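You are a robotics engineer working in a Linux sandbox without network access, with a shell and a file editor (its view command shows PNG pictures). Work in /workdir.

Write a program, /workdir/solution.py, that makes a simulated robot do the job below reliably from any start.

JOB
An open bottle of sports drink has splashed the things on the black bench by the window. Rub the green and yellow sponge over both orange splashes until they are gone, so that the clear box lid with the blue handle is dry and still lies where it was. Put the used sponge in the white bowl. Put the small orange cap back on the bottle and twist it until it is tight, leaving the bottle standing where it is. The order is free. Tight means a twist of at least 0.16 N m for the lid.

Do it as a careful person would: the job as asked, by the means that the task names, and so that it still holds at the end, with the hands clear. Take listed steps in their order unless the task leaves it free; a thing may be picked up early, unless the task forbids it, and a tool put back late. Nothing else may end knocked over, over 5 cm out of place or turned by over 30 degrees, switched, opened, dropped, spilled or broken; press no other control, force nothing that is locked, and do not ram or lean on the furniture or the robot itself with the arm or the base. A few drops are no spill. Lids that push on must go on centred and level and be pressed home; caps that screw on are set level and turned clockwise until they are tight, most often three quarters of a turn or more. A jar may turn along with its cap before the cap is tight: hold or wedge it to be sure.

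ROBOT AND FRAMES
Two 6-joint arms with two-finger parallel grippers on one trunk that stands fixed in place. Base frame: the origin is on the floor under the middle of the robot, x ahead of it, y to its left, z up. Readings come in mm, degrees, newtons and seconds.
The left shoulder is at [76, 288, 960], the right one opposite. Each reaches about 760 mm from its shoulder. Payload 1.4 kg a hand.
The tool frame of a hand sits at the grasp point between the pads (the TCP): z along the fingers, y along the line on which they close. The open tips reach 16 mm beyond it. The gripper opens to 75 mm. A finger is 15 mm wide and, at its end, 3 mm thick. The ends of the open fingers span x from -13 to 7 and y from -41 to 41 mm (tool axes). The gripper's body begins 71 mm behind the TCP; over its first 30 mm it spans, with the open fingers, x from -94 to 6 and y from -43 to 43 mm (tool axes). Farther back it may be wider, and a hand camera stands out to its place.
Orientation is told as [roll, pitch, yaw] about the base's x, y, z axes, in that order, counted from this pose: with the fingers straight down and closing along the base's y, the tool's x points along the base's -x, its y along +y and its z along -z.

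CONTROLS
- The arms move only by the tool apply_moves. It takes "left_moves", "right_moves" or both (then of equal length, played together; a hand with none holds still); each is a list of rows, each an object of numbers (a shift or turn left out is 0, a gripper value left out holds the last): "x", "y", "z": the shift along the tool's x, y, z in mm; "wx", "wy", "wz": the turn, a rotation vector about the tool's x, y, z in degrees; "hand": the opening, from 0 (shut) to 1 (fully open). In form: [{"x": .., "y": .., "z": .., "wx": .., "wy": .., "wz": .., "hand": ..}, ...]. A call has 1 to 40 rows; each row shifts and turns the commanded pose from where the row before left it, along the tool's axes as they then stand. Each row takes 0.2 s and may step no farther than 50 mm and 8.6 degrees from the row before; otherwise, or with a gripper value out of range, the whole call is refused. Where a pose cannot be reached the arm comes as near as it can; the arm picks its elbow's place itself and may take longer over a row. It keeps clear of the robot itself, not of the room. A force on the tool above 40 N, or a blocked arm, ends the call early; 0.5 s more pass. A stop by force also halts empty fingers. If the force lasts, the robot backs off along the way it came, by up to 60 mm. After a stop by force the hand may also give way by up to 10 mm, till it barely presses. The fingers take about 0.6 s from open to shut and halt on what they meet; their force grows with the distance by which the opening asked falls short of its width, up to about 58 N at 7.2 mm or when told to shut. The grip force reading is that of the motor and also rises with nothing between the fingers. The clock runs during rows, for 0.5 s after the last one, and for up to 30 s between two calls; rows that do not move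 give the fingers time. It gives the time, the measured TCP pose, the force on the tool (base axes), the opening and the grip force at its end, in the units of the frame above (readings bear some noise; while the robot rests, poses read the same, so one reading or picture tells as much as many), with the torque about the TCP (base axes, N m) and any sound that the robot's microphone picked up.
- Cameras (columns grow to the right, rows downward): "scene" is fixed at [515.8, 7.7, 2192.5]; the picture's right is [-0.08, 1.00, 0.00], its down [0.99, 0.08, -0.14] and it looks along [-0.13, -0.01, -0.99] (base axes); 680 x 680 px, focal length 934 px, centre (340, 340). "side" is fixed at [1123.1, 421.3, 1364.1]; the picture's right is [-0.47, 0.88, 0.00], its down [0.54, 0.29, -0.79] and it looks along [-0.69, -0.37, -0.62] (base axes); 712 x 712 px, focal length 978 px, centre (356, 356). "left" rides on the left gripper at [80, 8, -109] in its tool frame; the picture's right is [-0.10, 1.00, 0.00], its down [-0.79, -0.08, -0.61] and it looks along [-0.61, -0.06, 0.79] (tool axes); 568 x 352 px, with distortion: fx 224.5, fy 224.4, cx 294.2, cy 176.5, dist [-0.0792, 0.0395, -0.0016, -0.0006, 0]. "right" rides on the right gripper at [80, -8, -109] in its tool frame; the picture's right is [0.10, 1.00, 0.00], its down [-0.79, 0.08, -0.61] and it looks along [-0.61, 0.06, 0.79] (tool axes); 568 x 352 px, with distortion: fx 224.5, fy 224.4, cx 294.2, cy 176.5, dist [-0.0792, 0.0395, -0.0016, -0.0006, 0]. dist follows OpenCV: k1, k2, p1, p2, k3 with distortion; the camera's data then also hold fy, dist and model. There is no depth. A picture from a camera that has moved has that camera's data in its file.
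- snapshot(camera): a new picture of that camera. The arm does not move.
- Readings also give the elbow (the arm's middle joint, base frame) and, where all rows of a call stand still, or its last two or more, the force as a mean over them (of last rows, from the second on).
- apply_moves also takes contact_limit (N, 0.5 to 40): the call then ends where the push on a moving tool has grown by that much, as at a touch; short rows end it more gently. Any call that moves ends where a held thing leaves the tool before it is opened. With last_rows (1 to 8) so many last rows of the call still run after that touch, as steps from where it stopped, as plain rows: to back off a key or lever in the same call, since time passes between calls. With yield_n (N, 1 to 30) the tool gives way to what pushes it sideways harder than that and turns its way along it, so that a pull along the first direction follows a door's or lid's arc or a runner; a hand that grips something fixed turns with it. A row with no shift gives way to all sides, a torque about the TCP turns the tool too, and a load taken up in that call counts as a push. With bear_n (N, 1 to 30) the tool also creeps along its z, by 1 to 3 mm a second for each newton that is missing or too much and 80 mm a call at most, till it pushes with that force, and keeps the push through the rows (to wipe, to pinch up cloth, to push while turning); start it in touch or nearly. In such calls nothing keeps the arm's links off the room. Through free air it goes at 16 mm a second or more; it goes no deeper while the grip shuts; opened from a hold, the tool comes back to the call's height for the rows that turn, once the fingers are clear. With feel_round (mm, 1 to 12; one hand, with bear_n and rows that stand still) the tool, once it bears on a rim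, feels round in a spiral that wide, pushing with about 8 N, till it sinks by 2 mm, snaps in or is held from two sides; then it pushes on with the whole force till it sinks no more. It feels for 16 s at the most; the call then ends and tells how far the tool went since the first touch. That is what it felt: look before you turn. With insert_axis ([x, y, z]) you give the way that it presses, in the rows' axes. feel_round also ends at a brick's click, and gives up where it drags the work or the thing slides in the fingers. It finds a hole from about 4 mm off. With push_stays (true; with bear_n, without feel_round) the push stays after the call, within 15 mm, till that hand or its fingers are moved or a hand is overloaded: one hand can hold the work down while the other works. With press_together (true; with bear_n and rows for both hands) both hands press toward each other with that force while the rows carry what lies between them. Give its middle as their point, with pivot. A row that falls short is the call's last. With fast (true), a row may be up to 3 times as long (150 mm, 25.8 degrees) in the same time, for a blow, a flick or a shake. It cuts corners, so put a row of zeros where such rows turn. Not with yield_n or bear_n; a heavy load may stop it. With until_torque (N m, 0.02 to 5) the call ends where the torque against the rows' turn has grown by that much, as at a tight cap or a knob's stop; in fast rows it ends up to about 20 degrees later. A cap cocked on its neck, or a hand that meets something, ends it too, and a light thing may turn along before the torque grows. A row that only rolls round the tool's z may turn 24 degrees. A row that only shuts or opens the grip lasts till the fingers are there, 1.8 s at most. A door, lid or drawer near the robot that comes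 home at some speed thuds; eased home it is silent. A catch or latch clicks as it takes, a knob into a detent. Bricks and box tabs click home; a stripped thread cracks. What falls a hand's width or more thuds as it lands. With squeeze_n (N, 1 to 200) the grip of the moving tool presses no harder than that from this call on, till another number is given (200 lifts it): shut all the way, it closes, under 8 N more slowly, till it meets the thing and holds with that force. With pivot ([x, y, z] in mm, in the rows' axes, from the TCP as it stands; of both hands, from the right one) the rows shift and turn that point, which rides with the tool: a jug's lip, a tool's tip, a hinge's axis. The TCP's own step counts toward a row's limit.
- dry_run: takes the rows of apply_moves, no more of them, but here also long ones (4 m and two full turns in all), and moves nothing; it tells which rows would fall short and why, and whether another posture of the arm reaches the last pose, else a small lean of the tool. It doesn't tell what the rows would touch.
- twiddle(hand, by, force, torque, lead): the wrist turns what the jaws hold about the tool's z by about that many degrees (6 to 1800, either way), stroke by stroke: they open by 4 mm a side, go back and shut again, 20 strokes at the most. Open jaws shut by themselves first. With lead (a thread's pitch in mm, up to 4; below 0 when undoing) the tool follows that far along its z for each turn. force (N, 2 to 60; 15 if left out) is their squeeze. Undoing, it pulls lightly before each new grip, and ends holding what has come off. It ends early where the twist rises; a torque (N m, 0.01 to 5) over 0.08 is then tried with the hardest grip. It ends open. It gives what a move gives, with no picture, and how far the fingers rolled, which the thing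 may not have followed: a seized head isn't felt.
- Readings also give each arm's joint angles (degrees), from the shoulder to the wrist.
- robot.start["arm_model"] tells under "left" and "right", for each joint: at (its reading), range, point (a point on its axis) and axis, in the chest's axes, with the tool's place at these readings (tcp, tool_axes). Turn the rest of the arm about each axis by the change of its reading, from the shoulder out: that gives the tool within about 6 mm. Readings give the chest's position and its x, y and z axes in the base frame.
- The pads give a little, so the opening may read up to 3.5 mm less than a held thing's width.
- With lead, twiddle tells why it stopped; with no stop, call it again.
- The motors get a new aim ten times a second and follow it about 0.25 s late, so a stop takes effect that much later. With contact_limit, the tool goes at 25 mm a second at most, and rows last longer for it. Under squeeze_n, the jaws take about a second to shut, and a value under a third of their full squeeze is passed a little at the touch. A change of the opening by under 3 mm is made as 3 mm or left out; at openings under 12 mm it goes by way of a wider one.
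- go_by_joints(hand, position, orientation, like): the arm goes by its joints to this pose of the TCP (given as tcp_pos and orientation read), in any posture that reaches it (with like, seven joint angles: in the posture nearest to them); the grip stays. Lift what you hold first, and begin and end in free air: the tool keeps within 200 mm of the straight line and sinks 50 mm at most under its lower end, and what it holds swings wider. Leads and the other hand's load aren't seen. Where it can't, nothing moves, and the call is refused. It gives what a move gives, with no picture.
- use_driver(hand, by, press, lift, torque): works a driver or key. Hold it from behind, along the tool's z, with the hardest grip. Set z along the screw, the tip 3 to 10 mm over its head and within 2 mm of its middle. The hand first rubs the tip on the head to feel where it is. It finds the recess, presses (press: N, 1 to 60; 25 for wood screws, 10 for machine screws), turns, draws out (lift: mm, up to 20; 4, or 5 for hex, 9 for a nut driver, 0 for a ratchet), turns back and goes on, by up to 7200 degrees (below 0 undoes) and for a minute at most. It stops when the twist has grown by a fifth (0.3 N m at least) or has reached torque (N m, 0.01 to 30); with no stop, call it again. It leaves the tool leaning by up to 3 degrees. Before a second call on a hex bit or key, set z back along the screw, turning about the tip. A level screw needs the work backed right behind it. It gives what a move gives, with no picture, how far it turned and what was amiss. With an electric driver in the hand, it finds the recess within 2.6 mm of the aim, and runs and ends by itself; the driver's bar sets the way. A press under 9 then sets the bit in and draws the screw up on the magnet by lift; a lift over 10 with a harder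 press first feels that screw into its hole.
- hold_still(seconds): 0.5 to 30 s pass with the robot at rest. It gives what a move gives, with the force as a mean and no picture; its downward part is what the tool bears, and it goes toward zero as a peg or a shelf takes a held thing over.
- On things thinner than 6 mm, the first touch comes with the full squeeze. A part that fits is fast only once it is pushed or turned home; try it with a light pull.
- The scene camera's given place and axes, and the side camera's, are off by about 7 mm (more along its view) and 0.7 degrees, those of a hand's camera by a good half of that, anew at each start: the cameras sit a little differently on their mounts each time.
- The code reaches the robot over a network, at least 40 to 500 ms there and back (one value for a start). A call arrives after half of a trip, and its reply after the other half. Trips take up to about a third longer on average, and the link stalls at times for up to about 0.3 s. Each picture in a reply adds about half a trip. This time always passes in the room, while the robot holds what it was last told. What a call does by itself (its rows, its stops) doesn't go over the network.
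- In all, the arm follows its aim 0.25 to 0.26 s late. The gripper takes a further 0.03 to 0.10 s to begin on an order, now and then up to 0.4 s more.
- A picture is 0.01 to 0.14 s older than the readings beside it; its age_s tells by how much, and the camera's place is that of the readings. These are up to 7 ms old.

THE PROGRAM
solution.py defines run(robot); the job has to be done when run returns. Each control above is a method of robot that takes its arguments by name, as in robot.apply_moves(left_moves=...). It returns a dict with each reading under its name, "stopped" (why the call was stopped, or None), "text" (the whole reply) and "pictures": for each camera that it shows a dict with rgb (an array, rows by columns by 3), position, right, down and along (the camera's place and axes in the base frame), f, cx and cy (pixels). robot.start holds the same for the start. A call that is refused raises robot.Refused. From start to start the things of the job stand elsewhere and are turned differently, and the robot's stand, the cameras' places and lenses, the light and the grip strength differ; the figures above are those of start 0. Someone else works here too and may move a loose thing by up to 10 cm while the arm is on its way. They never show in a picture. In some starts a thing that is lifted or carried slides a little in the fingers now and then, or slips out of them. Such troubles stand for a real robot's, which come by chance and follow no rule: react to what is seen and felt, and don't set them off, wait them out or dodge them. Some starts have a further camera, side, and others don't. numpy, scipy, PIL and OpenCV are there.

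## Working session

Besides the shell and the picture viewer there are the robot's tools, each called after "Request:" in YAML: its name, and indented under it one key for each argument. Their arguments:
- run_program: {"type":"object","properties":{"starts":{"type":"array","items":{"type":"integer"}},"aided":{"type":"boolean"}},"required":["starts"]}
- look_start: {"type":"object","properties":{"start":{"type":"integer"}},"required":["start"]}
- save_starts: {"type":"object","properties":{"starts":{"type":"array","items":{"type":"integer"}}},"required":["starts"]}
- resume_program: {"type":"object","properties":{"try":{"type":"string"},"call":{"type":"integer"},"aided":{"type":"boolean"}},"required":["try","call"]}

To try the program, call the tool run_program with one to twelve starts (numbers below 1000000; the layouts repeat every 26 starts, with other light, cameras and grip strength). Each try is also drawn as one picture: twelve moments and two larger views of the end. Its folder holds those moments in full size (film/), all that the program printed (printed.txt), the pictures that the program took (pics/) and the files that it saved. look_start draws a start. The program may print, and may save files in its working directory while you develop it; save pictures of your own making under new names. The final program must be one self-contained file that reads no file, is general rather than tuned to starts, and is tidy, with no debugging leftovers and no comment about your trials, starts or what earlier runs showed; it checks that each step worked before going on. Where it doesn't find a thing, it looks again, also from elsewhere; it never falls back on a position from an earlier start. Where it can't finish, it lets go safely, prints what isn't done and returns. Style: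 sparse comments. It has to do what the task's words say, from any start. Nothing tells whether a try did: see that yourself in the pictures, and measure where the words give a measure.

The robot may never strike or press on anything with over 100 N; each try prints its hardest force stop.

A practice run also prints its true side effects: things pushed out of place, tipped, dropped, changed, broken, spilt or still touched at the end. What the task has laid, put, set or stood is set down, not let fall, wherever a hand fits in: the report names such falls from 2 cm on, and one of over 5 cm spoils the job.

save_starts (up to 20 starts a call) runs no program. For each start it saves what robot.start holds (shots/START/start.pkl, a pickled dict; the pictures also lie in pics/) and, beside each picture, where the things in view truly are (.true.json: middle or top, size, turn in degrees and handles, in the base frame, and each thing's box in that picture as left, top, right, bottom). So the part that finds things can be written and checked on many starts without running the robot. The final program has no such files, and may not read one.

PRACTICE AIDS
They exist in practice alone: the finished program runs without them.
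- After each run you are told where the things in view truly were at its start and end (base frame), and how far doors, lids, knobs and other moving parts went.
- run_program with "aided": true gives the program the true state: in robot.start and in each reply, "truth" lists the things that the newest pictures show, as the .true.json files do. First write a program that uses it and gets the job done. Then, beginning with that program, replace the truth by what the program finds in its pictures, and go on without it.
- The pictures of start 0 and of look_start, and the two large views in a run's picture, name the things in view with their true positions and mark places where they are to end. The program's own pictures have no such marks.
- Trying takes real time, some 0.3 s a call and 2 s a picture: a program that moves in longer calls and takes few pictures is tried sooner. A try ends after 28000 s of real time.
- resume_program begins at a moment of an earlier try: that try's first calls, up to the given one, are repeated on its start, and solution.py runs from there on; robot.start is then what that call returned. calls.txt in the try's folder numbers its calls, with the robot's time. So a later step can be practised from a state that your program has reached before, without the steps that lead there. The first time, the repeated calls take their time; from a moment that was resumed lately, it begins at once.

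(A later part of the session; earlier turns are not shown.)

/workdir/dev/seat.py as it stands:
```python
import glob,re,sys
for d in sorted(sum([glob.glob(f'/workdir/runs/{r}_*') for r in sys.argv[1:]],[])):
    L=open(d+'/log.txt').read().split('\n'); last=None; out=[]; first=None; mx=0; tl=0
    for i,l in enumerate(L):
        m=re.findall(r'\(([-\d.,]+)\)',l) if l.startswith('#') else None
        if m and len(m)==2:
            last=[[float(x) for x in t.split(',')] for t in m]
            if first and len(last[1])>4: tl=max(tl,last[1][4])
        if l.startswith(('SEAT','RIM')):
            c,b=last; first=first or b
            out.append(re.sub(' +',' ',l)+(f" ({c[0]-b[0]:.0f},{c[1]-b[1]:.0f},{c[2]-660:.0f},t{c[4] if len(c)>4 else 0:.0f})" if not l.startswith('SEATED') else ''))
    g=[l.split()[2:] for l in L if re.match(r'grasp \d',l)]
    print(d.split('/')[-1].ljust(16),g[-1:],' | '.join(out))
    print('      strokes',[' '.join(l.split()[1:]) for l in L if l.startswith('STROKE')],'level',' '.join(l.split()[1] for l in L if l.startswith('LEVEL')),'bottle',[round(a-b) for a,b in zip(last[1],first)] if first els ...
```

Request:
run_program:
  starts: [686305,686331,686357,2141,1329,306,2126,2163,3378,3152]
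  aided: true

```text
start 686305: the program ran to its end; ended at 424 s after 287 calls; force stops 0; side effects: none; picture: runs/044_start686305/film.png
truly, at the start (base frame, mm): sponge middle [439.0, 28.0, 456.0]; plastic bowl middle [452.0, -124.0, 463.0], turned 172.0 degrees; orange sports drink bottle middle [406.0, -277.0, 546.0], turned -30.0 degrees; lid middle [480.0, -250.0, 447.0], turned 90.0 degrees; bench box carry handle middle [433.0, 280.0, 458.0], turned to -0.0 degrees (shut 0.0, open 92.0); box lid middle [420.0, 280.0, 447.0], turned 90.0 degrees
truly, at the end (base frame, mm): sponge middle [448.0, -119.0, 465.0]; plastic bowl middle [451.0, -123.0, 463.0], turned 173.0 degrees; orange sports drink bottle middle [402.0, -279.0, 546.0], turned -36.0 degrees; lid middle [402.0, -279.0, 650.0], turned -63.0 degrees; bench box carry handle middle [433.0, 280.0, 458.0], turned to -0.0 degrees (shut 0.0, open 92.0); box lid middle [420.0, 280.0, 447.0], turned 90.0 degrees
truly, parts that move: bench box carry handle turns from 0 (shut) to 92 (open) degrees: -0 at the start, -0 to -0 on the way, -0 at the end; bench box left latch turns from 0 (shut) to 150 (open) degrees: 148 at the start, 148 to 148 on the way, 148 at the end; bench box right latch turns from 0 (shut) to 150 (open) degrees: 148 at the start, 148 to 148 on the way, 148 at the end
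The lid is dry.
The sponge is in the bowl.
Interrupted: the cap has turned in the fingers.
The cap is on, turned by 268 degrees and twisted with 0.23 N m.

start 686331: the program ran to its end; ended at 342 s after 236 calls; force stops 0; side effects: none; picture: runs/044_start686331/film.png
truly, at the start (base frame, mm): sponge middle [439.0, 28.0, 456.0]; plastic bowl middle [452.0, -124.0, 463.0], turned 172.0 degrees; orange sports drink bottle middle [406.0, -277.0, 546.0], turned -30.0 degrees; lid middle [480.0, -250.0, 447.0], turned 90.0 degrees
truly, at the end (base frame, mm): sponge middle [454.0, -125.0, 463.0]; plastic bowl middle [453.0, -125.0, 463.0], turned 172.0 degrees; orange sports drink bottle middle [401.0, -278.0, 546.0], turned -34.0 degrees; lid middle [401.0, -278.0, 650.0], turned -65.0 degrees; bench box right latch middle [247.0, 600.0, 559.0], turned to 148.0 degrees (shut 0.0, open 150.0); bench box carry handle middle [433.0, 280.0, 458.0], turned to -0.0 degrees (shut 0.0, open 92.0); box lid middle [420.0, 280.0, 447.0], turned 90.0 degrees; storage box middle [420.0, 600.0, 520.0], turned 180.0 degrees
truly, parts that move: bench box carry handle turns from 0 (shut) to 92 (open) degrees: -0 at the start, -0 to -0 on the way, -0 at the end; bench box right latch turns from 0 (shut) to 150 (open) degrees: 148 at the start, 148 to 148 on the way, 148 at the end; bench box left latch turns from 0 (shut) to 150 (open) degrees: 148 at the start, 148 to 148 on the way, 148 at the end
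The lid is dry.
The sponge is in the bowl.
The cap is on, turned by 275 degrees and twisted with 0.24 N m.

start 686357: the program ran to its end; ended at 350 s after 239 calls; force stops 0; side effects: none; picture: runs/044_start686357/film.png
truly, at the start (base frame, mm): sponge middle [439.0, 28.0, 456.0]; plastic bowl middle [452.0, -124.0, 463.0], turned 172.0 degrees; orange sports drink bottle middle [406.0, -277.0, 546.0], turned -30.0 degrees; bench box carry handle middle [433.0, 280.0, 458.0], turned to -0.0 degrees (shut 0.0, open 92.0); box lid middle [420.0, 280.0, 447.0], turned 90.0 degrees; lid middle [480.0, -250.0, 447.0], turned 90.0 degrees
truly, at the end (base frame, mm): sponge middle [458.0, -130.0, 465.0]; plastic bowl middle [455.0, -127.0, 463.0], turned 173.0 degrees; orange sports drink bottle middle [402.0, -278.0, 546.0], turned -33.0 degrees; lid middle [402.0, -278.0, 650.0], turned -64.0 degrees; bench box right latch middle [247.0, 600.0, 559.0], turned to 148.0 degrees (shut 0.0, open 150.0); bench box carry handle middle [433.0, 280.0, 458.0], turned to -0.0 degrees (shut 0.0, open 92.0); box lid middle [420.0, 280.0, 447.0], turned 90.0 degrees; storage box middle [420.0, 600.0, 520.0], turned 180.0 degrees
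truly, parts that move: bench box carry handle turns from 0 (shut) to 92 (open) degrees: -0 at the start, -0 to -0 on the way, -0 at the end; bench box right latch turns from 0 (shut) to 150 (open) degrees: 148 at the start, 148 to 148 on the way, 148 at the end; bench box left latch turns from 0 (shut) to 150 (open) degrees: 148 at the start, 148 to 148 on the way, 148 at the end
The lid is dry.
The sponge is in the bowl.
The cap is on, turned by 276 degrees and twisted with 0.22 N m.

start 2141: the program ran to its end; ended at 571 s after 328 calls; force stops 0; side effects: none; picture: runs/044_start2141/film.png
truly, at the start (base frame, mm): sponge middle [439.0, 28.0, 456.0]; plastic bowl middle [452.0, -124.0, 463.0], turned 172.0 degrees; orange sports drink bottle middle [406.0, -277.0, 546.0], turned -30.0 degrees; lid middle [480.0, -250.0, 447.0], turned 90.0 degrees
truly, at the end (base frame, mm): sponge middle [458.0, -125.0, 464.0]; plastic bowl middle [454.0, -126.0, 463.0], turned 173.0 degrees; orange sports drink bottle middle [403.0, -278.0, 546.0], turned -34.0 degrees; lid middle [403.0, -278.0, 650.0], turned -65.0 degrees; bench box right latch middle [247.0, 600.0, 559.0], turned to 148.0 degrees (shut 0.0, open 150.0); bench box carry handle middle [433.0, 280.0, 458.0], turned to -0.0 degrees (shut 0.0, open 92.0); box lid middle [420.0, 280.0, 447.0], turned 90.0 degrees; storage box middle [420.0, 600.0, 520.0], turned 180.0 degrees
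truly, parts that move: bench box carry handle turns from 0 (shut) to 92 (open) degrees: -0 at the start, -0 to -0 on the way, -0 at the end; bench box right latch turns from 0 (shut) to 150 (open) degrees: 148 at the start, 148 to 148 on the way, 148 at the end; bench box left latch turns from 0 (shut) to 150 (open) degrees: 148 at the start, 148 to 148 on the way, 148 at the end
The lid is dry.
The sponge is in the bowl.
The cap is on, turned by 273 degrees and twisted with 0.25 N m.

start 1329: the program ran to its end; ended at 1042 s after 617 calls; force stops 0; side effects: none; picture: runs/044_start1329/film.png
truly, at the start (base frame, mm): sponge middle [448.0, 71.0, 456.0]; plastic bowl middle [451.0, -83.0, 463.0], turned 1.0 degrees; orange sports drink bottle middle [503.0, -317.0, 546.0], turned -159.0 degrees; bench box right latch middle [347.0, 650.0, 559.0], turned to 148.0 degrees (shut 0.0, open 150.0); lid middle [580.0, -200.0, 447.0], turned 90.0 degrees; storage box middle [520.0, 650.0, 520.0], turned 180.0 degrees
truly, at the end (base frame, mm): sponge middle [457.0, 60.0, 473.0]; plastic bowl middle [451.0, -83.0, 463.0], turned 1.0 degrees; orange sports drink bottle middle [483.0, -330.0, 546.0], turned 144.0 degrees; lid middle [483.0, -330.0, 650.0], turned 166.0 degrees; bench box right latch middle [347.0, 650.0, 559.0], turned to 148.0 degrees (shut 0.0, open 150.0); bench box carry handle middle [533.0, 330.0, 458.0], turned to -0.0 degrees (shut 0.0, open 92.0); box lid middle [520.0, 330.0, 447.0], turned 90.0 degrees
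truly, parts that move: bench box right latch turns from 0 (shut) to 150 (open) degrees: 148 at the start, 148 to 148 on the way, 148 at the end; bench box carry handle turns from 0 (shut) to 92 (open) degrees: -0 at the start, -0 to -0 on the way, -0 at the end; bench box left latch turns from 0 (shut) to 150 (open) degrees: 148 at the start, 148 to 148 on the way, 148 at the end
Interrupted: the sponge is not where it was.
Interrupted: the sponge is not to be seen.
Interrupted: the sponge is not to be seen.
Interrupted: the sponge is not to be seen.
Interrupted: the sponge is not to be seen.
Interrupted: the sponge is not to be seen.
Interrupted: the sponge is not to be seen.
Interrupted: the sponge is not to be seen.
Not done: the lid is not dry.
Not done: the sponge is not in the bowl (the sponge is not to be seen).
Interrupted: the cap is not on the bottle.
Interrupted: things are not where they were.
Interrupted: things are not where they were.
Interrupted: things are not where they were.
Interrupted: things are not where they were.
Interrupted: things are not where they were.
Interrupted: things are not where they were.
Interrupted: things are not where they were.
Not done: the cap is not tight on the bottle (things are not where they were).

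start 306: the program ran to its end; ended at 497 s after 279 calls; force stops 0; side effects: none; picture: runs/044_start306/film.png
truly, at the start (base frame, mm): sponge middle [488.0, 95.0, 456.0]; plastic bowl middle [519.0, -69.0, 463.0], turned -177.0 degrees; orange sports drink bottle middle [493.0, -288.0, 546.0], turned -12.0 degrees
truly, at the end (base frame, mm): sponge middle [521.0, -71.0, 463.0]; plastic bowl middle [520.0, -70.0, 463.0], turned -177.0 degrees; orange sports drink bottle middle [485.0, -290.0, 546.0], turned -26.0 degrees; lid middle [485.0, -290.0, 650.0], turned -134.0 degrees; bench box carry handle middle [533.0, 330.0, 458.0], turned to -0.0 degrees (shut 0.0, open 92.0); box lid middle [520.0, 330.0, 447.0], turned 90.0 degrees
truly, parts that move: bench box carry handle turns from 0 (shut) to 92 (open) degrees: -0 at the start, -0 to -0 on the way, -0 at the end; bench box left latch turns from 0 (shut) to 150 (open) degrees: 148 at the start, 148 to 148 on the way, 148 at the end; bench box right latch turns from 0 (shut) to 150 (open) degrees: 148 at the start, 148 to 148 on the way, 148 at the end
The lid is dry.
The sponge is in the bowl.
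The cap is on, turned by 283 degrees and twisted with 0.24 N m.

start 2126: the program ran to its end; ended at 548 s after 313 calls; force stops 0; side effects: none; picture: runs/044_start2126/film.png
truly, at the start (base frame, mm): sponge middle [488.0, 95.0, 456.0]; plastic bowl middle [519.0, -69.0, 463.0], turned -177.0 degrees; orange sports drink bottle middle [493.0, -288.0, 546.0], turned -12.0 degrees; bench box right latch middle [346.0, 650.0, 559.0], turned to 148.0 degrees (shut 0.0, open 150.0); storage box middle [520.0, 650.0, 520.0], turned -180.0 degrees
truly, at the end (base frame, mm): sponge middle [519.0, -69.0, 463.0]; plastic bowl middle [519.0, -69.0, 463.0], turned -177.0 degrees; orange sports drink bottle middle [479.0, -304.0, 546.0], turned -71.0 degrees; lid middle [479.0, -304.0, 650.0], turned -166.0 degrees; bench box right latch middle [346.0, 650.0, 559.0], turned to 148.0 degrees (shut 0.0, open 150.0); bench box carry handle middle [533.0, 330.0, 458.0], turned to -0.0 degrees (shut 0.0, open 92.0); box lid middle [520.0, 330.0, 447.0], turned 90.0 degrees
truly, parts that move: bench box right latch turns from 0 (shut) to 150 (open) degrees: 148 at the start, 148 to 148 on the way, 148 at the end; bench box carry handle turns from 0 (shut) to 92 (open) degrees: -0 at the start, -0 to -0 on the way, -0 at the end; bench box left latch turns from 0 (shut) to 150 (open) degrees: 148 at the start, 148 to 148 on the way, 148 at the end
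The lid is dry.
The sponge is in the bowl.
The cap is on, turned by 321 degrees and twisted with 0.17 N m.

start 2163: the program ran to its end; ended at 390 s after 271 calls; force stops 0; side effects: none; picture: runs/044_start2163/film.png
truly, at the start (base frame, mm): sponge middle [491.0, 133.0, 456.0]; plastic bowl middle [489.0, -27.0, 463.0], turned -87.0 degrees; orange sports drink bottle middle [407.0, -173.0, 546.0], turned -3.0 degrees; lid middle [530.0, -150.0, 447.0], turned 90.0 degrees
truly, at the end (base frame, mm): sponge middle [490.0, -27.0, 463.0]; plastic bowl middle [489.0, -27.0, 463.0], turned -87.0 degrees; orange sports drink bottle middle [401.0, -174.0, 546.0], turned -12.0 degrees; lid middle [401.0, -174.0, 650.0], turned -144.0 degrees; bench box carry handle middle [483.0, 380.0, 458.0], turned to -0.0 degrees (shut 0.0, open 92.0); box lid middle [470.0, 380.0, 447.0], turned 90.0 degrees
truly, parts that move: bench box carry handle turns from 0 (shut) to 92 (open) degrees: -0 at the start, -0 to -0 on the way, -0 at the end; bench box left latch turns from 0 (shut) to 150 (open) degrees: 148 at the start, 148 to 148 on the way, 148 at the end
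The lid is dry.
The sponge is in the bowl.
The cap is on, turned by 278 degrees and twisted with 0.28 N m.

start 3378: the program ran to its end; ended at 341 s after 245 calls; force stops 0; side effects: none; picture: runs/044_start3378/film.png
truly, at the start (base frame, mm): sponge middle [474.0, 90.0, 456.0]; plastic bowl middle [420.0, -60.0, 463.0], turned 90.0 degrees; orange sports drink bottle middle [384.0, -312.0, 546.0], turned 50.0 degrees
truly, at the end (base frame, mm): sponge middle [421.0, -59.0, 463.0]; plastic bowl middle [420.0, -60.0, 463.0], turned 90.0 degrees; orange sports drink bottle middle [377.0, -313.0, 546.0], turned 39.0 degrees; lid middle [377.0, -313.0, 650.0], turned -82.0 degrees; bench box carry handle middle [433.0, 330.0, 458.0], turned to -0.0 degrees (shut 0.0, open 92.0); box lid middle [420.0, 330.0, 447.0], turned 90.0 degrees
truly, parts that move: bench box carry handle turns from 0 (shut) to 92 (open) degrees: -0 at the start, -0 to -0 on the way, -0 at the end; bench box left latch turns from 0 (shut) to 150 (open) degrees: 148 at the start, 148 to 148 on the way, 148 at the end
The lid is dry.
The sponge is in the bowl.
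The cap is on, turned by 275 degrees and twisted with 0.31 N m.

start 3152: the program ran to its end; ended at 394 s after 239 calls; force stops 0; side effects: none; picture: runs/044_start3152/film.png
truly, at the start (base frame, mm): sponge middle [553.0, 101.0, 456.0]; plastic bowl middle [513.0, -65.0, 463.0], turned -170.0 degrees; orange sports drink bottle middle [375.0, -280.0, 546.0], turned 39.0 degrees; bench box right latch middle [297.0, 650.0, 559.0], turned to 148.0 degrees (shut 0.0, open 150.0); storage box middle [470.0, 650.0, 520.0], turned -180.0 degrees; bench box carry handle middle [483.0, 330.0, 458.0], turned to -0.0 degrees (shut 0.0, open 92.0); lid middle [530.0, -200.0, 447.0], turned 90.0 degrees; box lid middle [470.0, 330.0, 447.0], turned 90.0 degrees; bench box left latch middle [643.0, 650.0, 559.0], turned to 148.0 degrees (shut 0.0, open 150.0)
truly, at the end (base frame, mm): sponge middle [515.0, -68.0, 464.0]; plastic bowl middle [514.0, -66.0, 463.0], turned -170.0 degrees; orange sports drink bottle middle [372.0, -279.0, 546.0], turned 35.0 degrees; lid middle [372.0, -279.0, 650.0], turned -143.0 degrees; bench box carry handle middle [483.0, 330.0, 458.0], turned to -0.0 degrees (shut 0.0, open 92.0); box lid middle [470.0, 330.0, 447.0], turned 90.0 degrees; bench box right latch middle [297.0, 650.0, 559.0], turned to 148.0 degrees (shut 0.0, open 150.0)
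truly, parts that move: bench box right latch turns from 0 (shut) to 150 (open) degrees: 148 at the start, 148 to 148 on the way, 148 at the end; bench box carry handle turns from 0 (shut) to 92 (open) degrees: -0 at the start, -0 to -0 on the way, -0 at the end; bench box left latch turns from 0 (shut) to 150 (open) degrees: 148 at the start, 148 to 148 on the way, 148 at the end
The lid is dry.
The sponge is in the bowl.
The cap is on, turned by 273 degrees and twisted with 0.21 N m.
```

```bash
cd /workdir && python dev/seat.py 044; awk '/^grasp left|^grasp right/{p=1} p' runs/044_start1329/log.txt | grep -v "^    pred\|^    cand" | cut -c1-220 | head -50
```

```text
044_start1329    [['10', '35']] RIM [ 6.8 -0.7 0.4] (7,-1,-1,t0) | SEAT 0 [-7.8 0.3 -6.2] (0,-1,-7,t1) | SEATED [-0.1 -0.3 -6.5]
      strokes ['167 0.0', '263 0.0', '321 0.0'] level 1.0 0.96 1.0 0.96 1.0 bottle [-20, -13, 0, 303, 0] maxtilt 1.0 ["TROUBLE Trouble('the sponge is not where it was')", "TROUBLE Trouble('the sponge is not to be seen')", "TROUBLE Trouble('the sponge is not to be seen')", "TROUBLE Trouble('the sponge is not to be seen')", "TROUBLE Trouble('the sponge is not to be seen')", "TROUBLE Trouble('the sponge is not to be seen')", "TROUBLE Trouble('the sponge is not to be seen')", "TROUBLE Trouble('the sponge is not to be seen')", "TROUBLE Trouble('the cap is not on the bottle')", "TROUBLE Trouble('things are not where they were')", "TROUBLE Trouble('things are not where they were')", "TROUBLE Trouble('things are not where they were')", "TROUBLE Trouble('things are not where they were')", "TROUBLE Trouble('things are not where they were')", "TROUBLE Trouble('things are not where they were')", "TROUBLE Trouble('things are not where they were')"]
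044_start2126    [['30', '15']] RIM [ 4.3 0.8 -2.6] (4,1,-1,t1) | SEAT 0 [-3.8 -1.6 -6.5] (0,0,-7,t0) | SEATED [ 0.1 -0.4 -6.5]
      strokes ['167 0.0', '258 0.0', '279 0.16', '300 0.17', '321 0.15'] level 0.96 0.85 1.0 0.94 1.0 0.94 1.0 0.98 0.98 bottle [-14, -16, 0, -59, 0] maxtilt 1.0 []
044_start2141    [['-30', '0']] RIM [ 4.4 -0. -4.3] (4,-1,0,t0) | SEAT 0 [-4.6 1.4 -6. ] (-2,0,-7,t1) | SEATED [-0.5 -0. -6.5]
      strokes ['166 0.0', '255 0.0', '273 0.25'] level 0.96 0.81 1.0 0.94 1.0 bottle [-4, -1, -1, -4, 0] maxtilt 1.0 []
044_start2163    [['60', '20']] RIM [ 4.9 -0.8 -0.4] (5,1,-1,t0) | SEAT 0 [-3.1 -1.3 -5.9] (1,1,-7,t0) | SEATED [-0.2 -0.2 -6.5]
      strokes ['160 0.0', '265 0.0', '278 0.28'] level 0.98 0.81 1.0 0.92 0.98 bottle [-6, -1, 0, -9, 0] maxtilt 1.0 []
044_start306     [['40', '15']] RIM [ 4.8 0.6 -1.6] (5,-1,-1,t1) | SEAT 0 [-4.9 -0.3 -6.3] (0,0,-7,t0) | SEATED [-0.3 -0.5 -6.5]
      strokes ['165 0.0', '263 0.0', '283 0.24'] level 1.0 0.94 1.0 1.0 1.0 bottle [-8, -2, 0, -13, 0] maxtilt 1.0 []
044_start3152    [['50', '20']] RIM [ 8.7 -0.2 1.1] (9,3,-1,t0) | SEAT 0 [-4. -1. -5.2] (-1,0,-7,t1) | SEATED [-0.2 -0. -6.5]
      strokes ['165 0.0', '260 0.0', '273 0.21'] level 1.0 0.81 1.0 1.0 1.0 bottle [-3, 1, 0, -4, 0] maxtilt 1.0 []
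044_start3378    [['-20', '15']] RIM [5.9 0.2 0.3] (6,0,-1,t1) | SEAT 0 [-3.6 0.6 -5.8] (1,-1,-7,t0) | SEATED [-0. -0. -6.5]
      strokes ['166 0.0', '263 0.0', '275 0.31'] level 0.98 0.94 1.0 1.0 1.0 bottle [-7, -1, 0, -11, 0] maxtilt 2.0 []
044_start686305  [['50', '15']] RIM [ 6.6 0.2 -2.2] (7,0,0,t2) | SEAT 0 [-4. 0.3 -6.1] (-1,1,-7,t1) | SEATED [-0.1 0. -6.5]
      strokes ['166 0.0', '255 0.0', '268 0.23'] level 1.0 0.92 1.0 0.9 1.0 bottle [-4, -2, 0, -6, 0] maxtilt 1.0 ["TROUBLE Trouble('the cap has turned in the fingers')"]
044_start686331  [['-30', '0']] RIM [ 5.4 1. -5. ] (6,-1,-1,t1) | SEAT 0 [-2.6 0.6 -6.6] (0,0,-7,t0) | SEATED [-0.4 -0.1 -6.5]
      strokes ['167 0.0', '256 0.0', '275 0.24'] level 0.92 0.81 1.0 0.92 1.0 bottle [-5, -1, 0, -4, 0] maxtilt 2.0 []
044_start686357  [['-30', '0']] RIM [ 5.5 -0.5 -3.6] (6,-2,0,t1) | SEAT 0 [-3.8 1.5 -6.7] (0,0,-7,t0) | SEATED [-0.6 0. -6.5]
      strokes ['167 0.0', '263 0.0', '276 0.22'] level 0.96 0.79 1.0 0.92 1.0 bottle [-4, -1, 0, -3, 0] maxtilt 1.0 []
grasp left [45. 30.  0.  0.] 21 7
#21  l 17  t41 [437.2 69.7 773.2] [2.3 -28 41.7] F [-2.5 3.6 1.6] M [-0.05 0.06 -0.04] op 75.0 0.0  (448,71,456) (451,-83,463,1,0) 
#22  l 10  t43 [438.3 67.7 567.7] [1.7 -28.1 42.1] F [-3.6 3.2 4.9] M [-0.05 0.02 -0.01] op 75.0 0.1  (448,71,456) (451,-83,463,1,0) 
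#23 snap left
#24  l 6  t46 [437.9 65.2 499.2] [1.6 -28.4 42.1] F [-1 3.1 3.8] M [-0.04 0.05 -0.01] op 75.0 0.0  (448,71,456) (451,-83,463,1,0) 
#25 snap left
#26  l 5  t48 [439.2 60.5 498.1] [0.9 -28.9 42.4] F [-1.2 1.1 2.5] M [-0.02 0.04 -0.02] op 75.0 0.0  (448,71,456) (451,-83,463,1,0) 
#27  l 5  t50 [433.2 65.2 494.3] [1.6 -28.9 42] F [-3 5 5] M [-0.09 0.06 -0.07] op 75.0 0.1  (448,71,456) (451,-83,463,1,0) 
#28  l 10  t53 [437 60.9 461.2] [0.7 -29 42.6] F [-2.6 3.7 4.1] M [-0.03 -0.03 -0.04] op 75.0 0.1  (461,57,473) (451,-83,463,1,0) 
#29  l 3  t54 [433.8 63.6 457.2] [1.4 -28.8 42.2] F [-4.6 2.9 7.1] M [-0.02 -0.01 0.08] op 75.0 0.1  (461,57,472) (451,-83,463,1,0) 
   feel [-1.8  2.2 -3.4]
#30  l 3  t56 [433.7 62.5 457.3] [1.7 -28.7 41.9] F [-4.8 2.6 7.9] M [-0.19 -0.06 0.04] op 74.9 0.0  (461,57,472) (451,-83,463,1,0) 
   feel [-1.9  1.  -3.4]
#31 snap left
  pick 0.21 [ 1.6 -1.   0.7 -2.6  4.2  2.1]
TROUBLE Trouble('the sponge is not where it was')
#32 hold_still r 0 {'seconds': 0.5} t58 [328.5 -329.9 850.5] [0 -0.3 0.2] F [2.6 -0.7 -0.4] M [-0.05 -0.04 0.04] op 75.0 0.1  (461,57,472) (451,-83,463,1,0) 
#33 go_by_joints l 0 {'hand': 'left', 'position': [433.7, 62.5, 457.2], 'orientation': [1.7, -28.7, 41.9], 'like': [37.8, 104.2, 0.0, 50.9, 21.2, 118.6, 79.2]} t59 [435 62.8 458.2] [1.5 -28.8 42.2] F [-0.8 0.8 0.1] M [0.
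#34  l 1  t60 [434.7 62.3 458.2] [1.5 -28.8 42.1] F [0.4 0.1 -1.1] M [0.02 0.04 -0.02] op 75.0 0.0  (461,57,473) (451,-83,463,1,0) 
#35  l 8  t62 [433.4 63.8 496.1] [2 -28.7 41.9] F [4.2 -2.8 -5.7] M [0.05 0.01 0] op 75.0 0.1  (458,60,473) (451,-83,463,1,0) 
#36 snap left
#37 snap scene
#38  l 13  t67 [432.2 65.3 771.7] [2.3 -28.7 41.7] F [0.8 1.7 -1.9] M [-0.06 -0.02 -0.03] op 75.0 0.1  (457,60,473) (451,-83,463,1,0) 
#39  l 17  t71 [404.6 150.8 805.5] [-2.1 19.7 -3] F [-5.1 0.9 0.5] M [0.06 -0.05 0.02] op 75.0 0.1  (457,60,473) (451,-83,463,1,0) 
#40 snap left
#41 snap scene
#42  l 18  t77 [407.1 150.4 802.4] [-0.7 -1 -72.6] F [7.5 -3.4 -2.1] M [0.01 0.04 0.01] op 75.0 0.1  (457,60,473) (451,-83,463,1,0) 
#43 snap left
#44 snap scene
#45  l 27  t84 [403.1 152 803.6] [-0.8 1 47.2] F [-1.1 -0.2 -0.3] M [-0.01 -0.03 -0.07] op 75.0 0.1  (457,60,473) (451,-83,463,1,0) 
#46 snap left
#47 snap scene
#48  l 14  t89 [426.7 232.8 773.1] [-0.7 -10.2 -2.5] F [-2 -0.5 -0.9] M [0 -0.04 0.09] op 75.0 0.2  (457,60,473) (451,-83,463,1,0) 
#49 snap left
#50 snap scene
#51  l 8  t93 [452.8 355.9 793.5] [-1.5 4.9 17.2] F [-5.4 -0.9 0.9] M [0.03 -0.03 -0.05] op 75.0 0.2  (457,60,473) (451,-83,463,1,0) 
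#52 snap left
#53 snap scene
#54  l 15  t98 [396.4 12.3 782.7] [-1 -4.8 -22.3] F [-1.4 1.9 0.3] M [-0.06 0.03 0] op 75.0 0.1  (457,60,473) (451,-83,463,1,0) 
#55 snap left
#56 snap scene
#57  l 10  t102 [493.3 173.4 783.4] [-0.8 -5.1 -2.8] F [-8.3 1.1 -0.5] M [-0.02 -0.06 0.07] op 75.0 0.0  (457,60,473) (451,-83,463,1,0) 
#58 snap left
#59 snap scene
TROUBLE Trouble('the sponge is not to be seen')
#60 hold_still r 0 {'seconds': 0.5} t104 [328.2 -329.8 850.9] [0 -0.3 0.1] F [0 -0.5 -0.8] M [-0.01 -0.04 0.03] op 75.0 0.1  (457,60,473) (451,-83,463,1,0) 
#61 go_by_joints l 0 {'hand': 'left', 'position': [493.7, 173.5, 783.9], 'orientation': [-0.8, -5.1, -2.8], 'like': [15.2, 54.7, 0.0, 68.9, 51.2, 90.3, 12.4]} t105 [494.3 172.5 784.8] [-0.8 -5.3 -2.8] F [0 -0.3 -0.1] M [
#62  l 1  t106 [494.3 172.7 784.7] [-0.8 -5.3 -2.8] F [1.6 0.3 -0.2] M [0.02 -0.03 -0.02] op 75.0 0.0  (457,60,473) (451,-83,463,1,0) 
#63 snap left
#64 snap scene
```

View /workdir/runs/044_start1329/film.png

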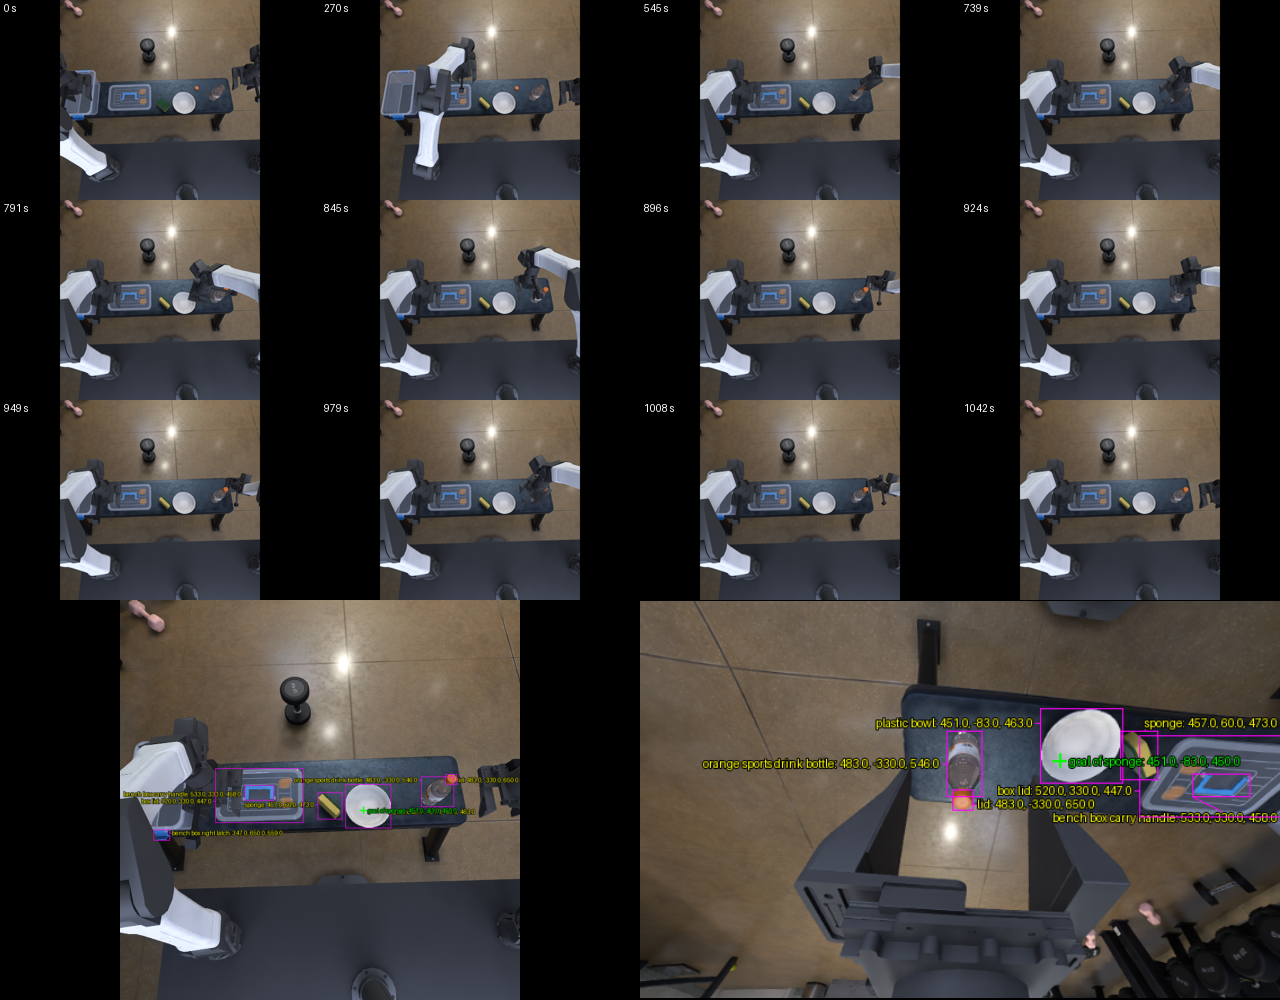

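```bash
cd /workdir && awk '/^STROKE 167/{p=1} p' runs/044_start1329/log.txt | grep -v "^    pred\|^    cand" | cut -c1-200 | sed 's/ op 3[0-9.]* [0-9.]* / /' | head -72
```

```text
STROKE 167 0.0
#338  r 30  t564 [496 -320.6 689.9] [4.8 -18.6 82.9] F [-7.8 1.1 3.9] M [-0.07 0 -0.03] op 47.5 0.1  (498,-316,651,-36,0) (498,-316,546,-160,0) 
#339  r 5  t566 [498.3 -319.9 683.4] [4.6 -18.7 83.2] F [-2.2 0.1 1.5] M [-0.04 0.04 -0.01] op 47.5 0.1  (498,-316,651,-36,0) (498,-316,546,-160,0) 
#340 snap right
recentre 1.0 [1.4 0.8] 0.62
LEVEL 1.0
#341  r 7  t568 [498.5 -318.8 664] [4.6 -18.7 83.3] F [-2.9 -0.4 2] M [0 0.04 0.04] op 47.5 0.0  (498,-316,651,-36,0) (498,-316,546,-160,0) 
#342 snap right
recentre 0.92 [0.6 1. ] 0.5
LEVEL 0.96
#343  r 2  t570 [497.9 -318 663.7] [4.8 -18.6 82.8] F [-1.4 -0.1 2.2] M [0.01 0 0.04] op 47.5 0.0  (498,-316,651,-36,0) (498,-316,546,-160,0) 
#344  r 2  t571 [498.3 -319.2 663.1] [4.9 -18.8 82.7] F [-3.8 0.3 2.4] M [-0.06 -0.01 -0.01] op 47.5 0.1  (498,-316,651,-36,0) (498,-316,546,-160,0) 
#345  r 2  t572 [499.2 -318.2 662.8] [4.8 -18.8 83.1] F [-0.2 -0.6 -0.8] M [-0.01 -0.02 0.02] op 47.5 0.1  (498,-316,651,-36,0) (498,-316,546,-160,0) 
#346  r 1 {'squeeze_n': 40.0} t574 [498.8 -319.2 662.8] [4.9 -18.5 83.1] F [-2.8 0.3 1.9] M [-0.06 -0.05 -0.01]  (498,-316,651,-36,0) (498,-316,546,-160,0) 
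#347  r 4  t576 [493.3 -319.5 662.1] [6 -18.1 82.7] F [0.8 -0.6 27.2] M [0.08 -0.64 0.02]  (498,-316,651,-36,0) (498,-316,546,-160,0) 
#348  r 2  t577 [492.4 -319.6 661.7] [5.8 -18.1 82.8] F [1.7 -0.6 27.5] M [0.13 -0.51 0.13]  (498,-316,651,-36,0) (498,-316,546,-160,0) 
#349  r 2  t578 [491.9 -319.8 661.5] [5.7 -18.1 82.8] F [1.3 -0.3 27.9] M [0.09 -0.37 0.05]  (498,-316,651,-36,0) (498,-316,546,-160,0) 
#350  r 2  t580 [491.2 -320.5 661.1] [5.5 -17.5 75.2] F [1.4 -0.6 25.3] M [0.05 -0.28 0.15]  (498,-316,651,-43,0) (498,-316,546,-160,0) 
#351  r 2  t581 [489.7 -321.4 660.7] [5.3 -16.9 67.4] F [3.2 0 25.4] M [0.05 -0.24 0.16]  (497,-316,651,-51,0) (498,-316,546,-160,0) 
#352  r 2  t582 [488.4 -319.8 659.9] [5 -16.6 60] F [3 -0.5 25.2] M [0.1 -0.26 0.13]  (497,-316,651,-60,0) (498,-316,546,-160,0) 
#353  r 2  t584 [487.1 -318.9 659.4] [4.7 -16.3 52.5] F [2.4 -1.5 25] M [0.03 -0.41 0.17]  (498,-316,651,-68,0) (498,-316,546,-160,0) 
#354  r 2  t585 [486 -318.9 658.5] [4.2 -16 45] F [2.2 -0.5 25.8] M [0.05 -0.47 0.17]  (498,-316,651,-76,0) (498,-316,546,-160,0) 
#355  r 2  t586 [484.8 -318.6 657.8] [3.5 -15.7 37.5] F [1.4 -1.1 26.2] M [0.04 -0.46 0.16]  (498,-316,651,-84,0) (498,-316,546,-160,0) 
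#356  r 2  t587 [484 -318 657.1] [2.8 -15.2 30] F [0 -0.5 25.2] M [0.06 -0.6 0.12]  (498,-316,650,-92,0) (498,-316,546,-160,0) 
#357  r 2  t588 [482.9 -317.7 656.5] [2.1 -15.1 22.8] F [2 -0.8 26.3] M [-0.09 -0.59 0.17]  (498,-316,650,-100,0) (498,-316,546,-160,0) 
#358  r 2  t590 [481.9 -317.7 655.4] [1.2 -15.2 15.3] F [-1.1 0.9 26.4] M [-0.03 -0.71 0.04]  (498,-316,650,-108,0) (498,-316,546,-160,0) 
#359  r 2  t591 [478.8 -316.4 651.9] [0.3 -14.7 8] F [0.3 -0.2 27.3] M [-0.16 -0.65 0.15]  (498,-316,650,-116,0) (498,-316,546,-160,0) 
#360  r 2  t592 [478.5 -315.4 651.5] [-0.8 -14.6 1.3] F [-1.8 -0.1 30.1] M [-0.08 -0.72 0.23]  (498,-316,650,-123,0) (498,-316,546,-160,0) 
#361  r 2  t593 [478.4 -314.9 651.5] [-1.4 -14.4 -4.9] F [-2.2 -0.8 30.7] M [-0.12 -0.79 0.28]  (498,-316,650,-130,0) (498,-316,546,-160,0) 
#362  r 2  t595 [478.4 -314.2 651.5] [-2.2 -14.5 -10.7] F [-3.5 -0.3 31.1] M [-0.03 -0.81 0.34]  (498,-316,650,-136,0) (498,-316,546,-160,0) 
TORQUES 0.09 0.15 [0.15, 0.16, 0.13, 0.17, 0.17, 0.16, 0.12, 0.17, 0.04, 0.15, 0.23, 0.28, 0.34]
#363  r 2  t596 [486.5 -314.6 656.2] [-1.9 -16.3 -10.4] F [1 -0.4 15.8] M [-0.03 -0.34 0]  (498,-316,650,-136,0) (498,-316,546,-160,0) 
#364  r 2  t597 [488.6 -315.6 656.4] [-1.8 -17 -10.4] F [4.4 -0.5 5.8] M [-0.03 0.03 0.04]  (498,-316,650,-136,0) (498,-316,547,-161,0) 
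#365  r 2  t598 [489 -316.6 656] [-1.8 -17.3 -10.3] F [-0.6 0.9 2.1] M [-0.09 -0.08 -0.02]  (497,-317,650,-136,0) (497,-317,547,-161,0) 
#366  r 2  t600 [489.5 -316.5 656.2] [-1.9 -17.6 -10.2] F [3.5 0.3 0.7] M [-0.02 0.14 0]  (497,-317,650,-136,0) (497,-317,547,-161,0) 
#367  r 1  t601 [488.2 -316.4 655.4] [-2 -17.5 -10.2] F [2.5 0.2 -0.9] M [-0.01 0 0.02] op 47.5 0.0  (498,-316,650,-137,0) (498,-316,546,-161,0) 
#368  r 7  t603 [486.3 -315.9 678.8] [-2 -17.3 -10.2] F [3.6 0.7 -3.1] M [-0.04 -0.05 0] op 47.5 0.1  (498,-316,650,-137,0) (498,-316,546,-161,0) 
STROKE 263 0.0
#369  r 30  t610 [499.3 -319.1 689.2] [4.9 -18.5 82.9] F [-5.8 1 2.2] M [-0.05 -0.04 -0.02] op 47.5 0.0  (498,-316,650,-137,0) (498,-316,546,-161,0) 
#370  r 5  t612 [499.6 -319.2 683] [4.7 -18.7 82.9] F [-3.9 0.6 1.1] M [-0.04 0.02 -0.02] op 47.5 0.1  (498,-316,650,-137,0) (498,-316,546,-161,0) 
#371 snap right
recentre 0.94 [-0.5 -1.9] 0.61
LEVEL 1.0
#372  r 7  t615 [498.2 -320.6 663.8] [4.8 -18.7 82.8] F [2.1 -0.5 0.3] M [-0.02 0.1 -0.09] op 47.5 0.0  (498,-316,650,-137,0) (498,-316,546,-161,0) 
#373 snap right
recentre 0.85 [-0.2 -0.3] 0.51
LEVEL 0.96
#374  r 1 {'squeeze_n': 40.0} t617 [498.6 -320.4 663.5] [4.7 -18.8 83] F [0.3 -0.2 1.5] M [0 0.09 0.01]  (498,-317,650,-137,0) (498,-316,547,-161,0) 
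#375  r 4  t618 [492.7 -321 662.6] [5.6 -18.5 82.6] F [-1.9 0.2 28.3] M [0 -0.39 0.18]  (498,-316,650,-137,0) (498,-316,546,-161,0) 
#376  r 2  t620 [491.6 -321 661.9] [5.5 -18.5 82.7] F [0.2 0.3 27] M [0.03 -0.24 0.15]  (497,-316,650,-137,0) (498,-316,546,-161,0) 
#377  r 2  t621 [491.5 -320.7 662.2] [5.2 -18.5 82.8] F [2.2 -0.3 27.2] M [0.1 -0.16 0.13]  (497,-316,650,-137,0) (498,-316,546,-161,0) 
#378  r 2  t622 [489 -323.1 661.9] [4.9 -17.7 75.8] F [4.2 -0.5 26.3] M [0.15 -0.11 0.23]  (496,-318,650,-144,1) (496,-318,547,-168,0) 
#379  r 2  t623 [485.9 -323.2 661.7] [4.7 -16.8 68.9] F [3.2 -1.2 26.2] M [0.18 -0.23 0.28]  (494,-320,650,-151,1) (494,-320,547,-175,0) 
#380  r 2  t624 [482.1 -324.4 661.1] [4.3 -15.9 61.7] F [0.1 0 26.7] M [0.16 -0.25 0.18]  (491,-322,650,-158,1) (492,-322,547,177,1) 
#381  r 2  t626 [479.2 -325.8 660.8] [4 -15.3 54.5] F [1.9 -0.5 26.7] M [0.2 -0.25 0.23]  (489,-324,650,-166,1) (490,-324,547,170,1) 
#382  r 2  t627 [476.6 -327.4 660.2] [3.5 -14.6 47.4] F [1.1 -2 26] M [0.25 -0.3 0.2]  (488,-326,650,-173,1) (488,-326,547,162,0) 
#383  r 2  t628 [474.3 -328.8 660] [3 -14.2 40.5] F [2.3 -2.5 26.2] M [0.28 -0.43 0.35]  (486,-328,650,180,0) (487,-328,547,156,0) 
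#384  r 2  t630 [471.4 -329.6 659.2] [2.5 -13.8 33.7] F [0.3 -0.9 27.9] M [0.11 -0.45 0.31]  (484,-329,650,173,0) (485,-329,546,149,0) 
#385  r 2  t631 [469.3 -329.5 658.8] [1.8 -13.7 27.3] F [1.4 -0.7 26.6] M [0.12 -0.42 0.34]  (483,-329,650,166,0) (483,-329,546,144,0) 
TORQUES 0.14 0.16 [0.23, 0.28, 0.18, 0.23, 0.2, 0.35, 0.31, 0.34]
#386  r 2  t632 [473.7 -329.5 659.6] [1 -14.9 27.6] F [3.2 -1.8 15.9] M [0.11 -0.23 0.2]  (483,-329,650,166,0) (483,-329,547,144,0) 
#387  r 2  t633 [475.7 -329.4 659.2] [0.8 -15.5 27.8] F [-1.4 -0.7 9.2] M [0.07 -0.13 0.02]  (482,-329,650,166,0) (483,-329,547,144,0) 
#388  r 2  t635 [476.4 -329.3 659.4] [1 -15.7 27.7] F [-3.2 0.4 4.2] M [0.08 -0.1 -0.02]  (482,-328,650,166,1) (483,-329,547,144,0) 
#389  r 2  t636 [477.2 -330 659.8] [1 -15.9 27.6] F [4.3 0.2 0.5] M [-0.03 0.15 -0.05]  (482,-328,650,166,1) (483,-329,547,144,0) 
#390  r 1  t637 [477 -329.5 659.6] [1 -15.9 27.6] F [1.6 0 -0.2] M [-0.02 -0.01 -0.02] op 47.6 0.0  (483,-330,650,166,0) (483,-330,546,144,0) 
#391  r 7  t639 [475.2 -329.9 683] [1.1 -15.7 27.6] F [5.6 0 -4.1] M [-0.03 -0.06 0.02] op 47.6 0.0  (483,-330,650,166,0) (483,-330,546,144,0) 
STROKE 321 0.0
#392  r 30  t646 [498.3 -321.4 688.7] [5 -18.8 82.8] F [-7.9 0.8 2.4] M [-0.06 -0.04 -0.06] op 47.6 0.1  (483,-330,650,166,0) (483,-330,546,144,0) 
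#393  r 5  t648 [497.8 -320.6 681.3] [4.9 -18.8 83] F [-3.5 0.9 2.2] M [0.05 0.02 -0.01] op 47.6 0.0  (483,-330,650,166,0) (483,-330,546,144,0) 
#394 snap right
recentre 0.06 [-7.2 -9.4] 0.61
LEVEL 1.0
```

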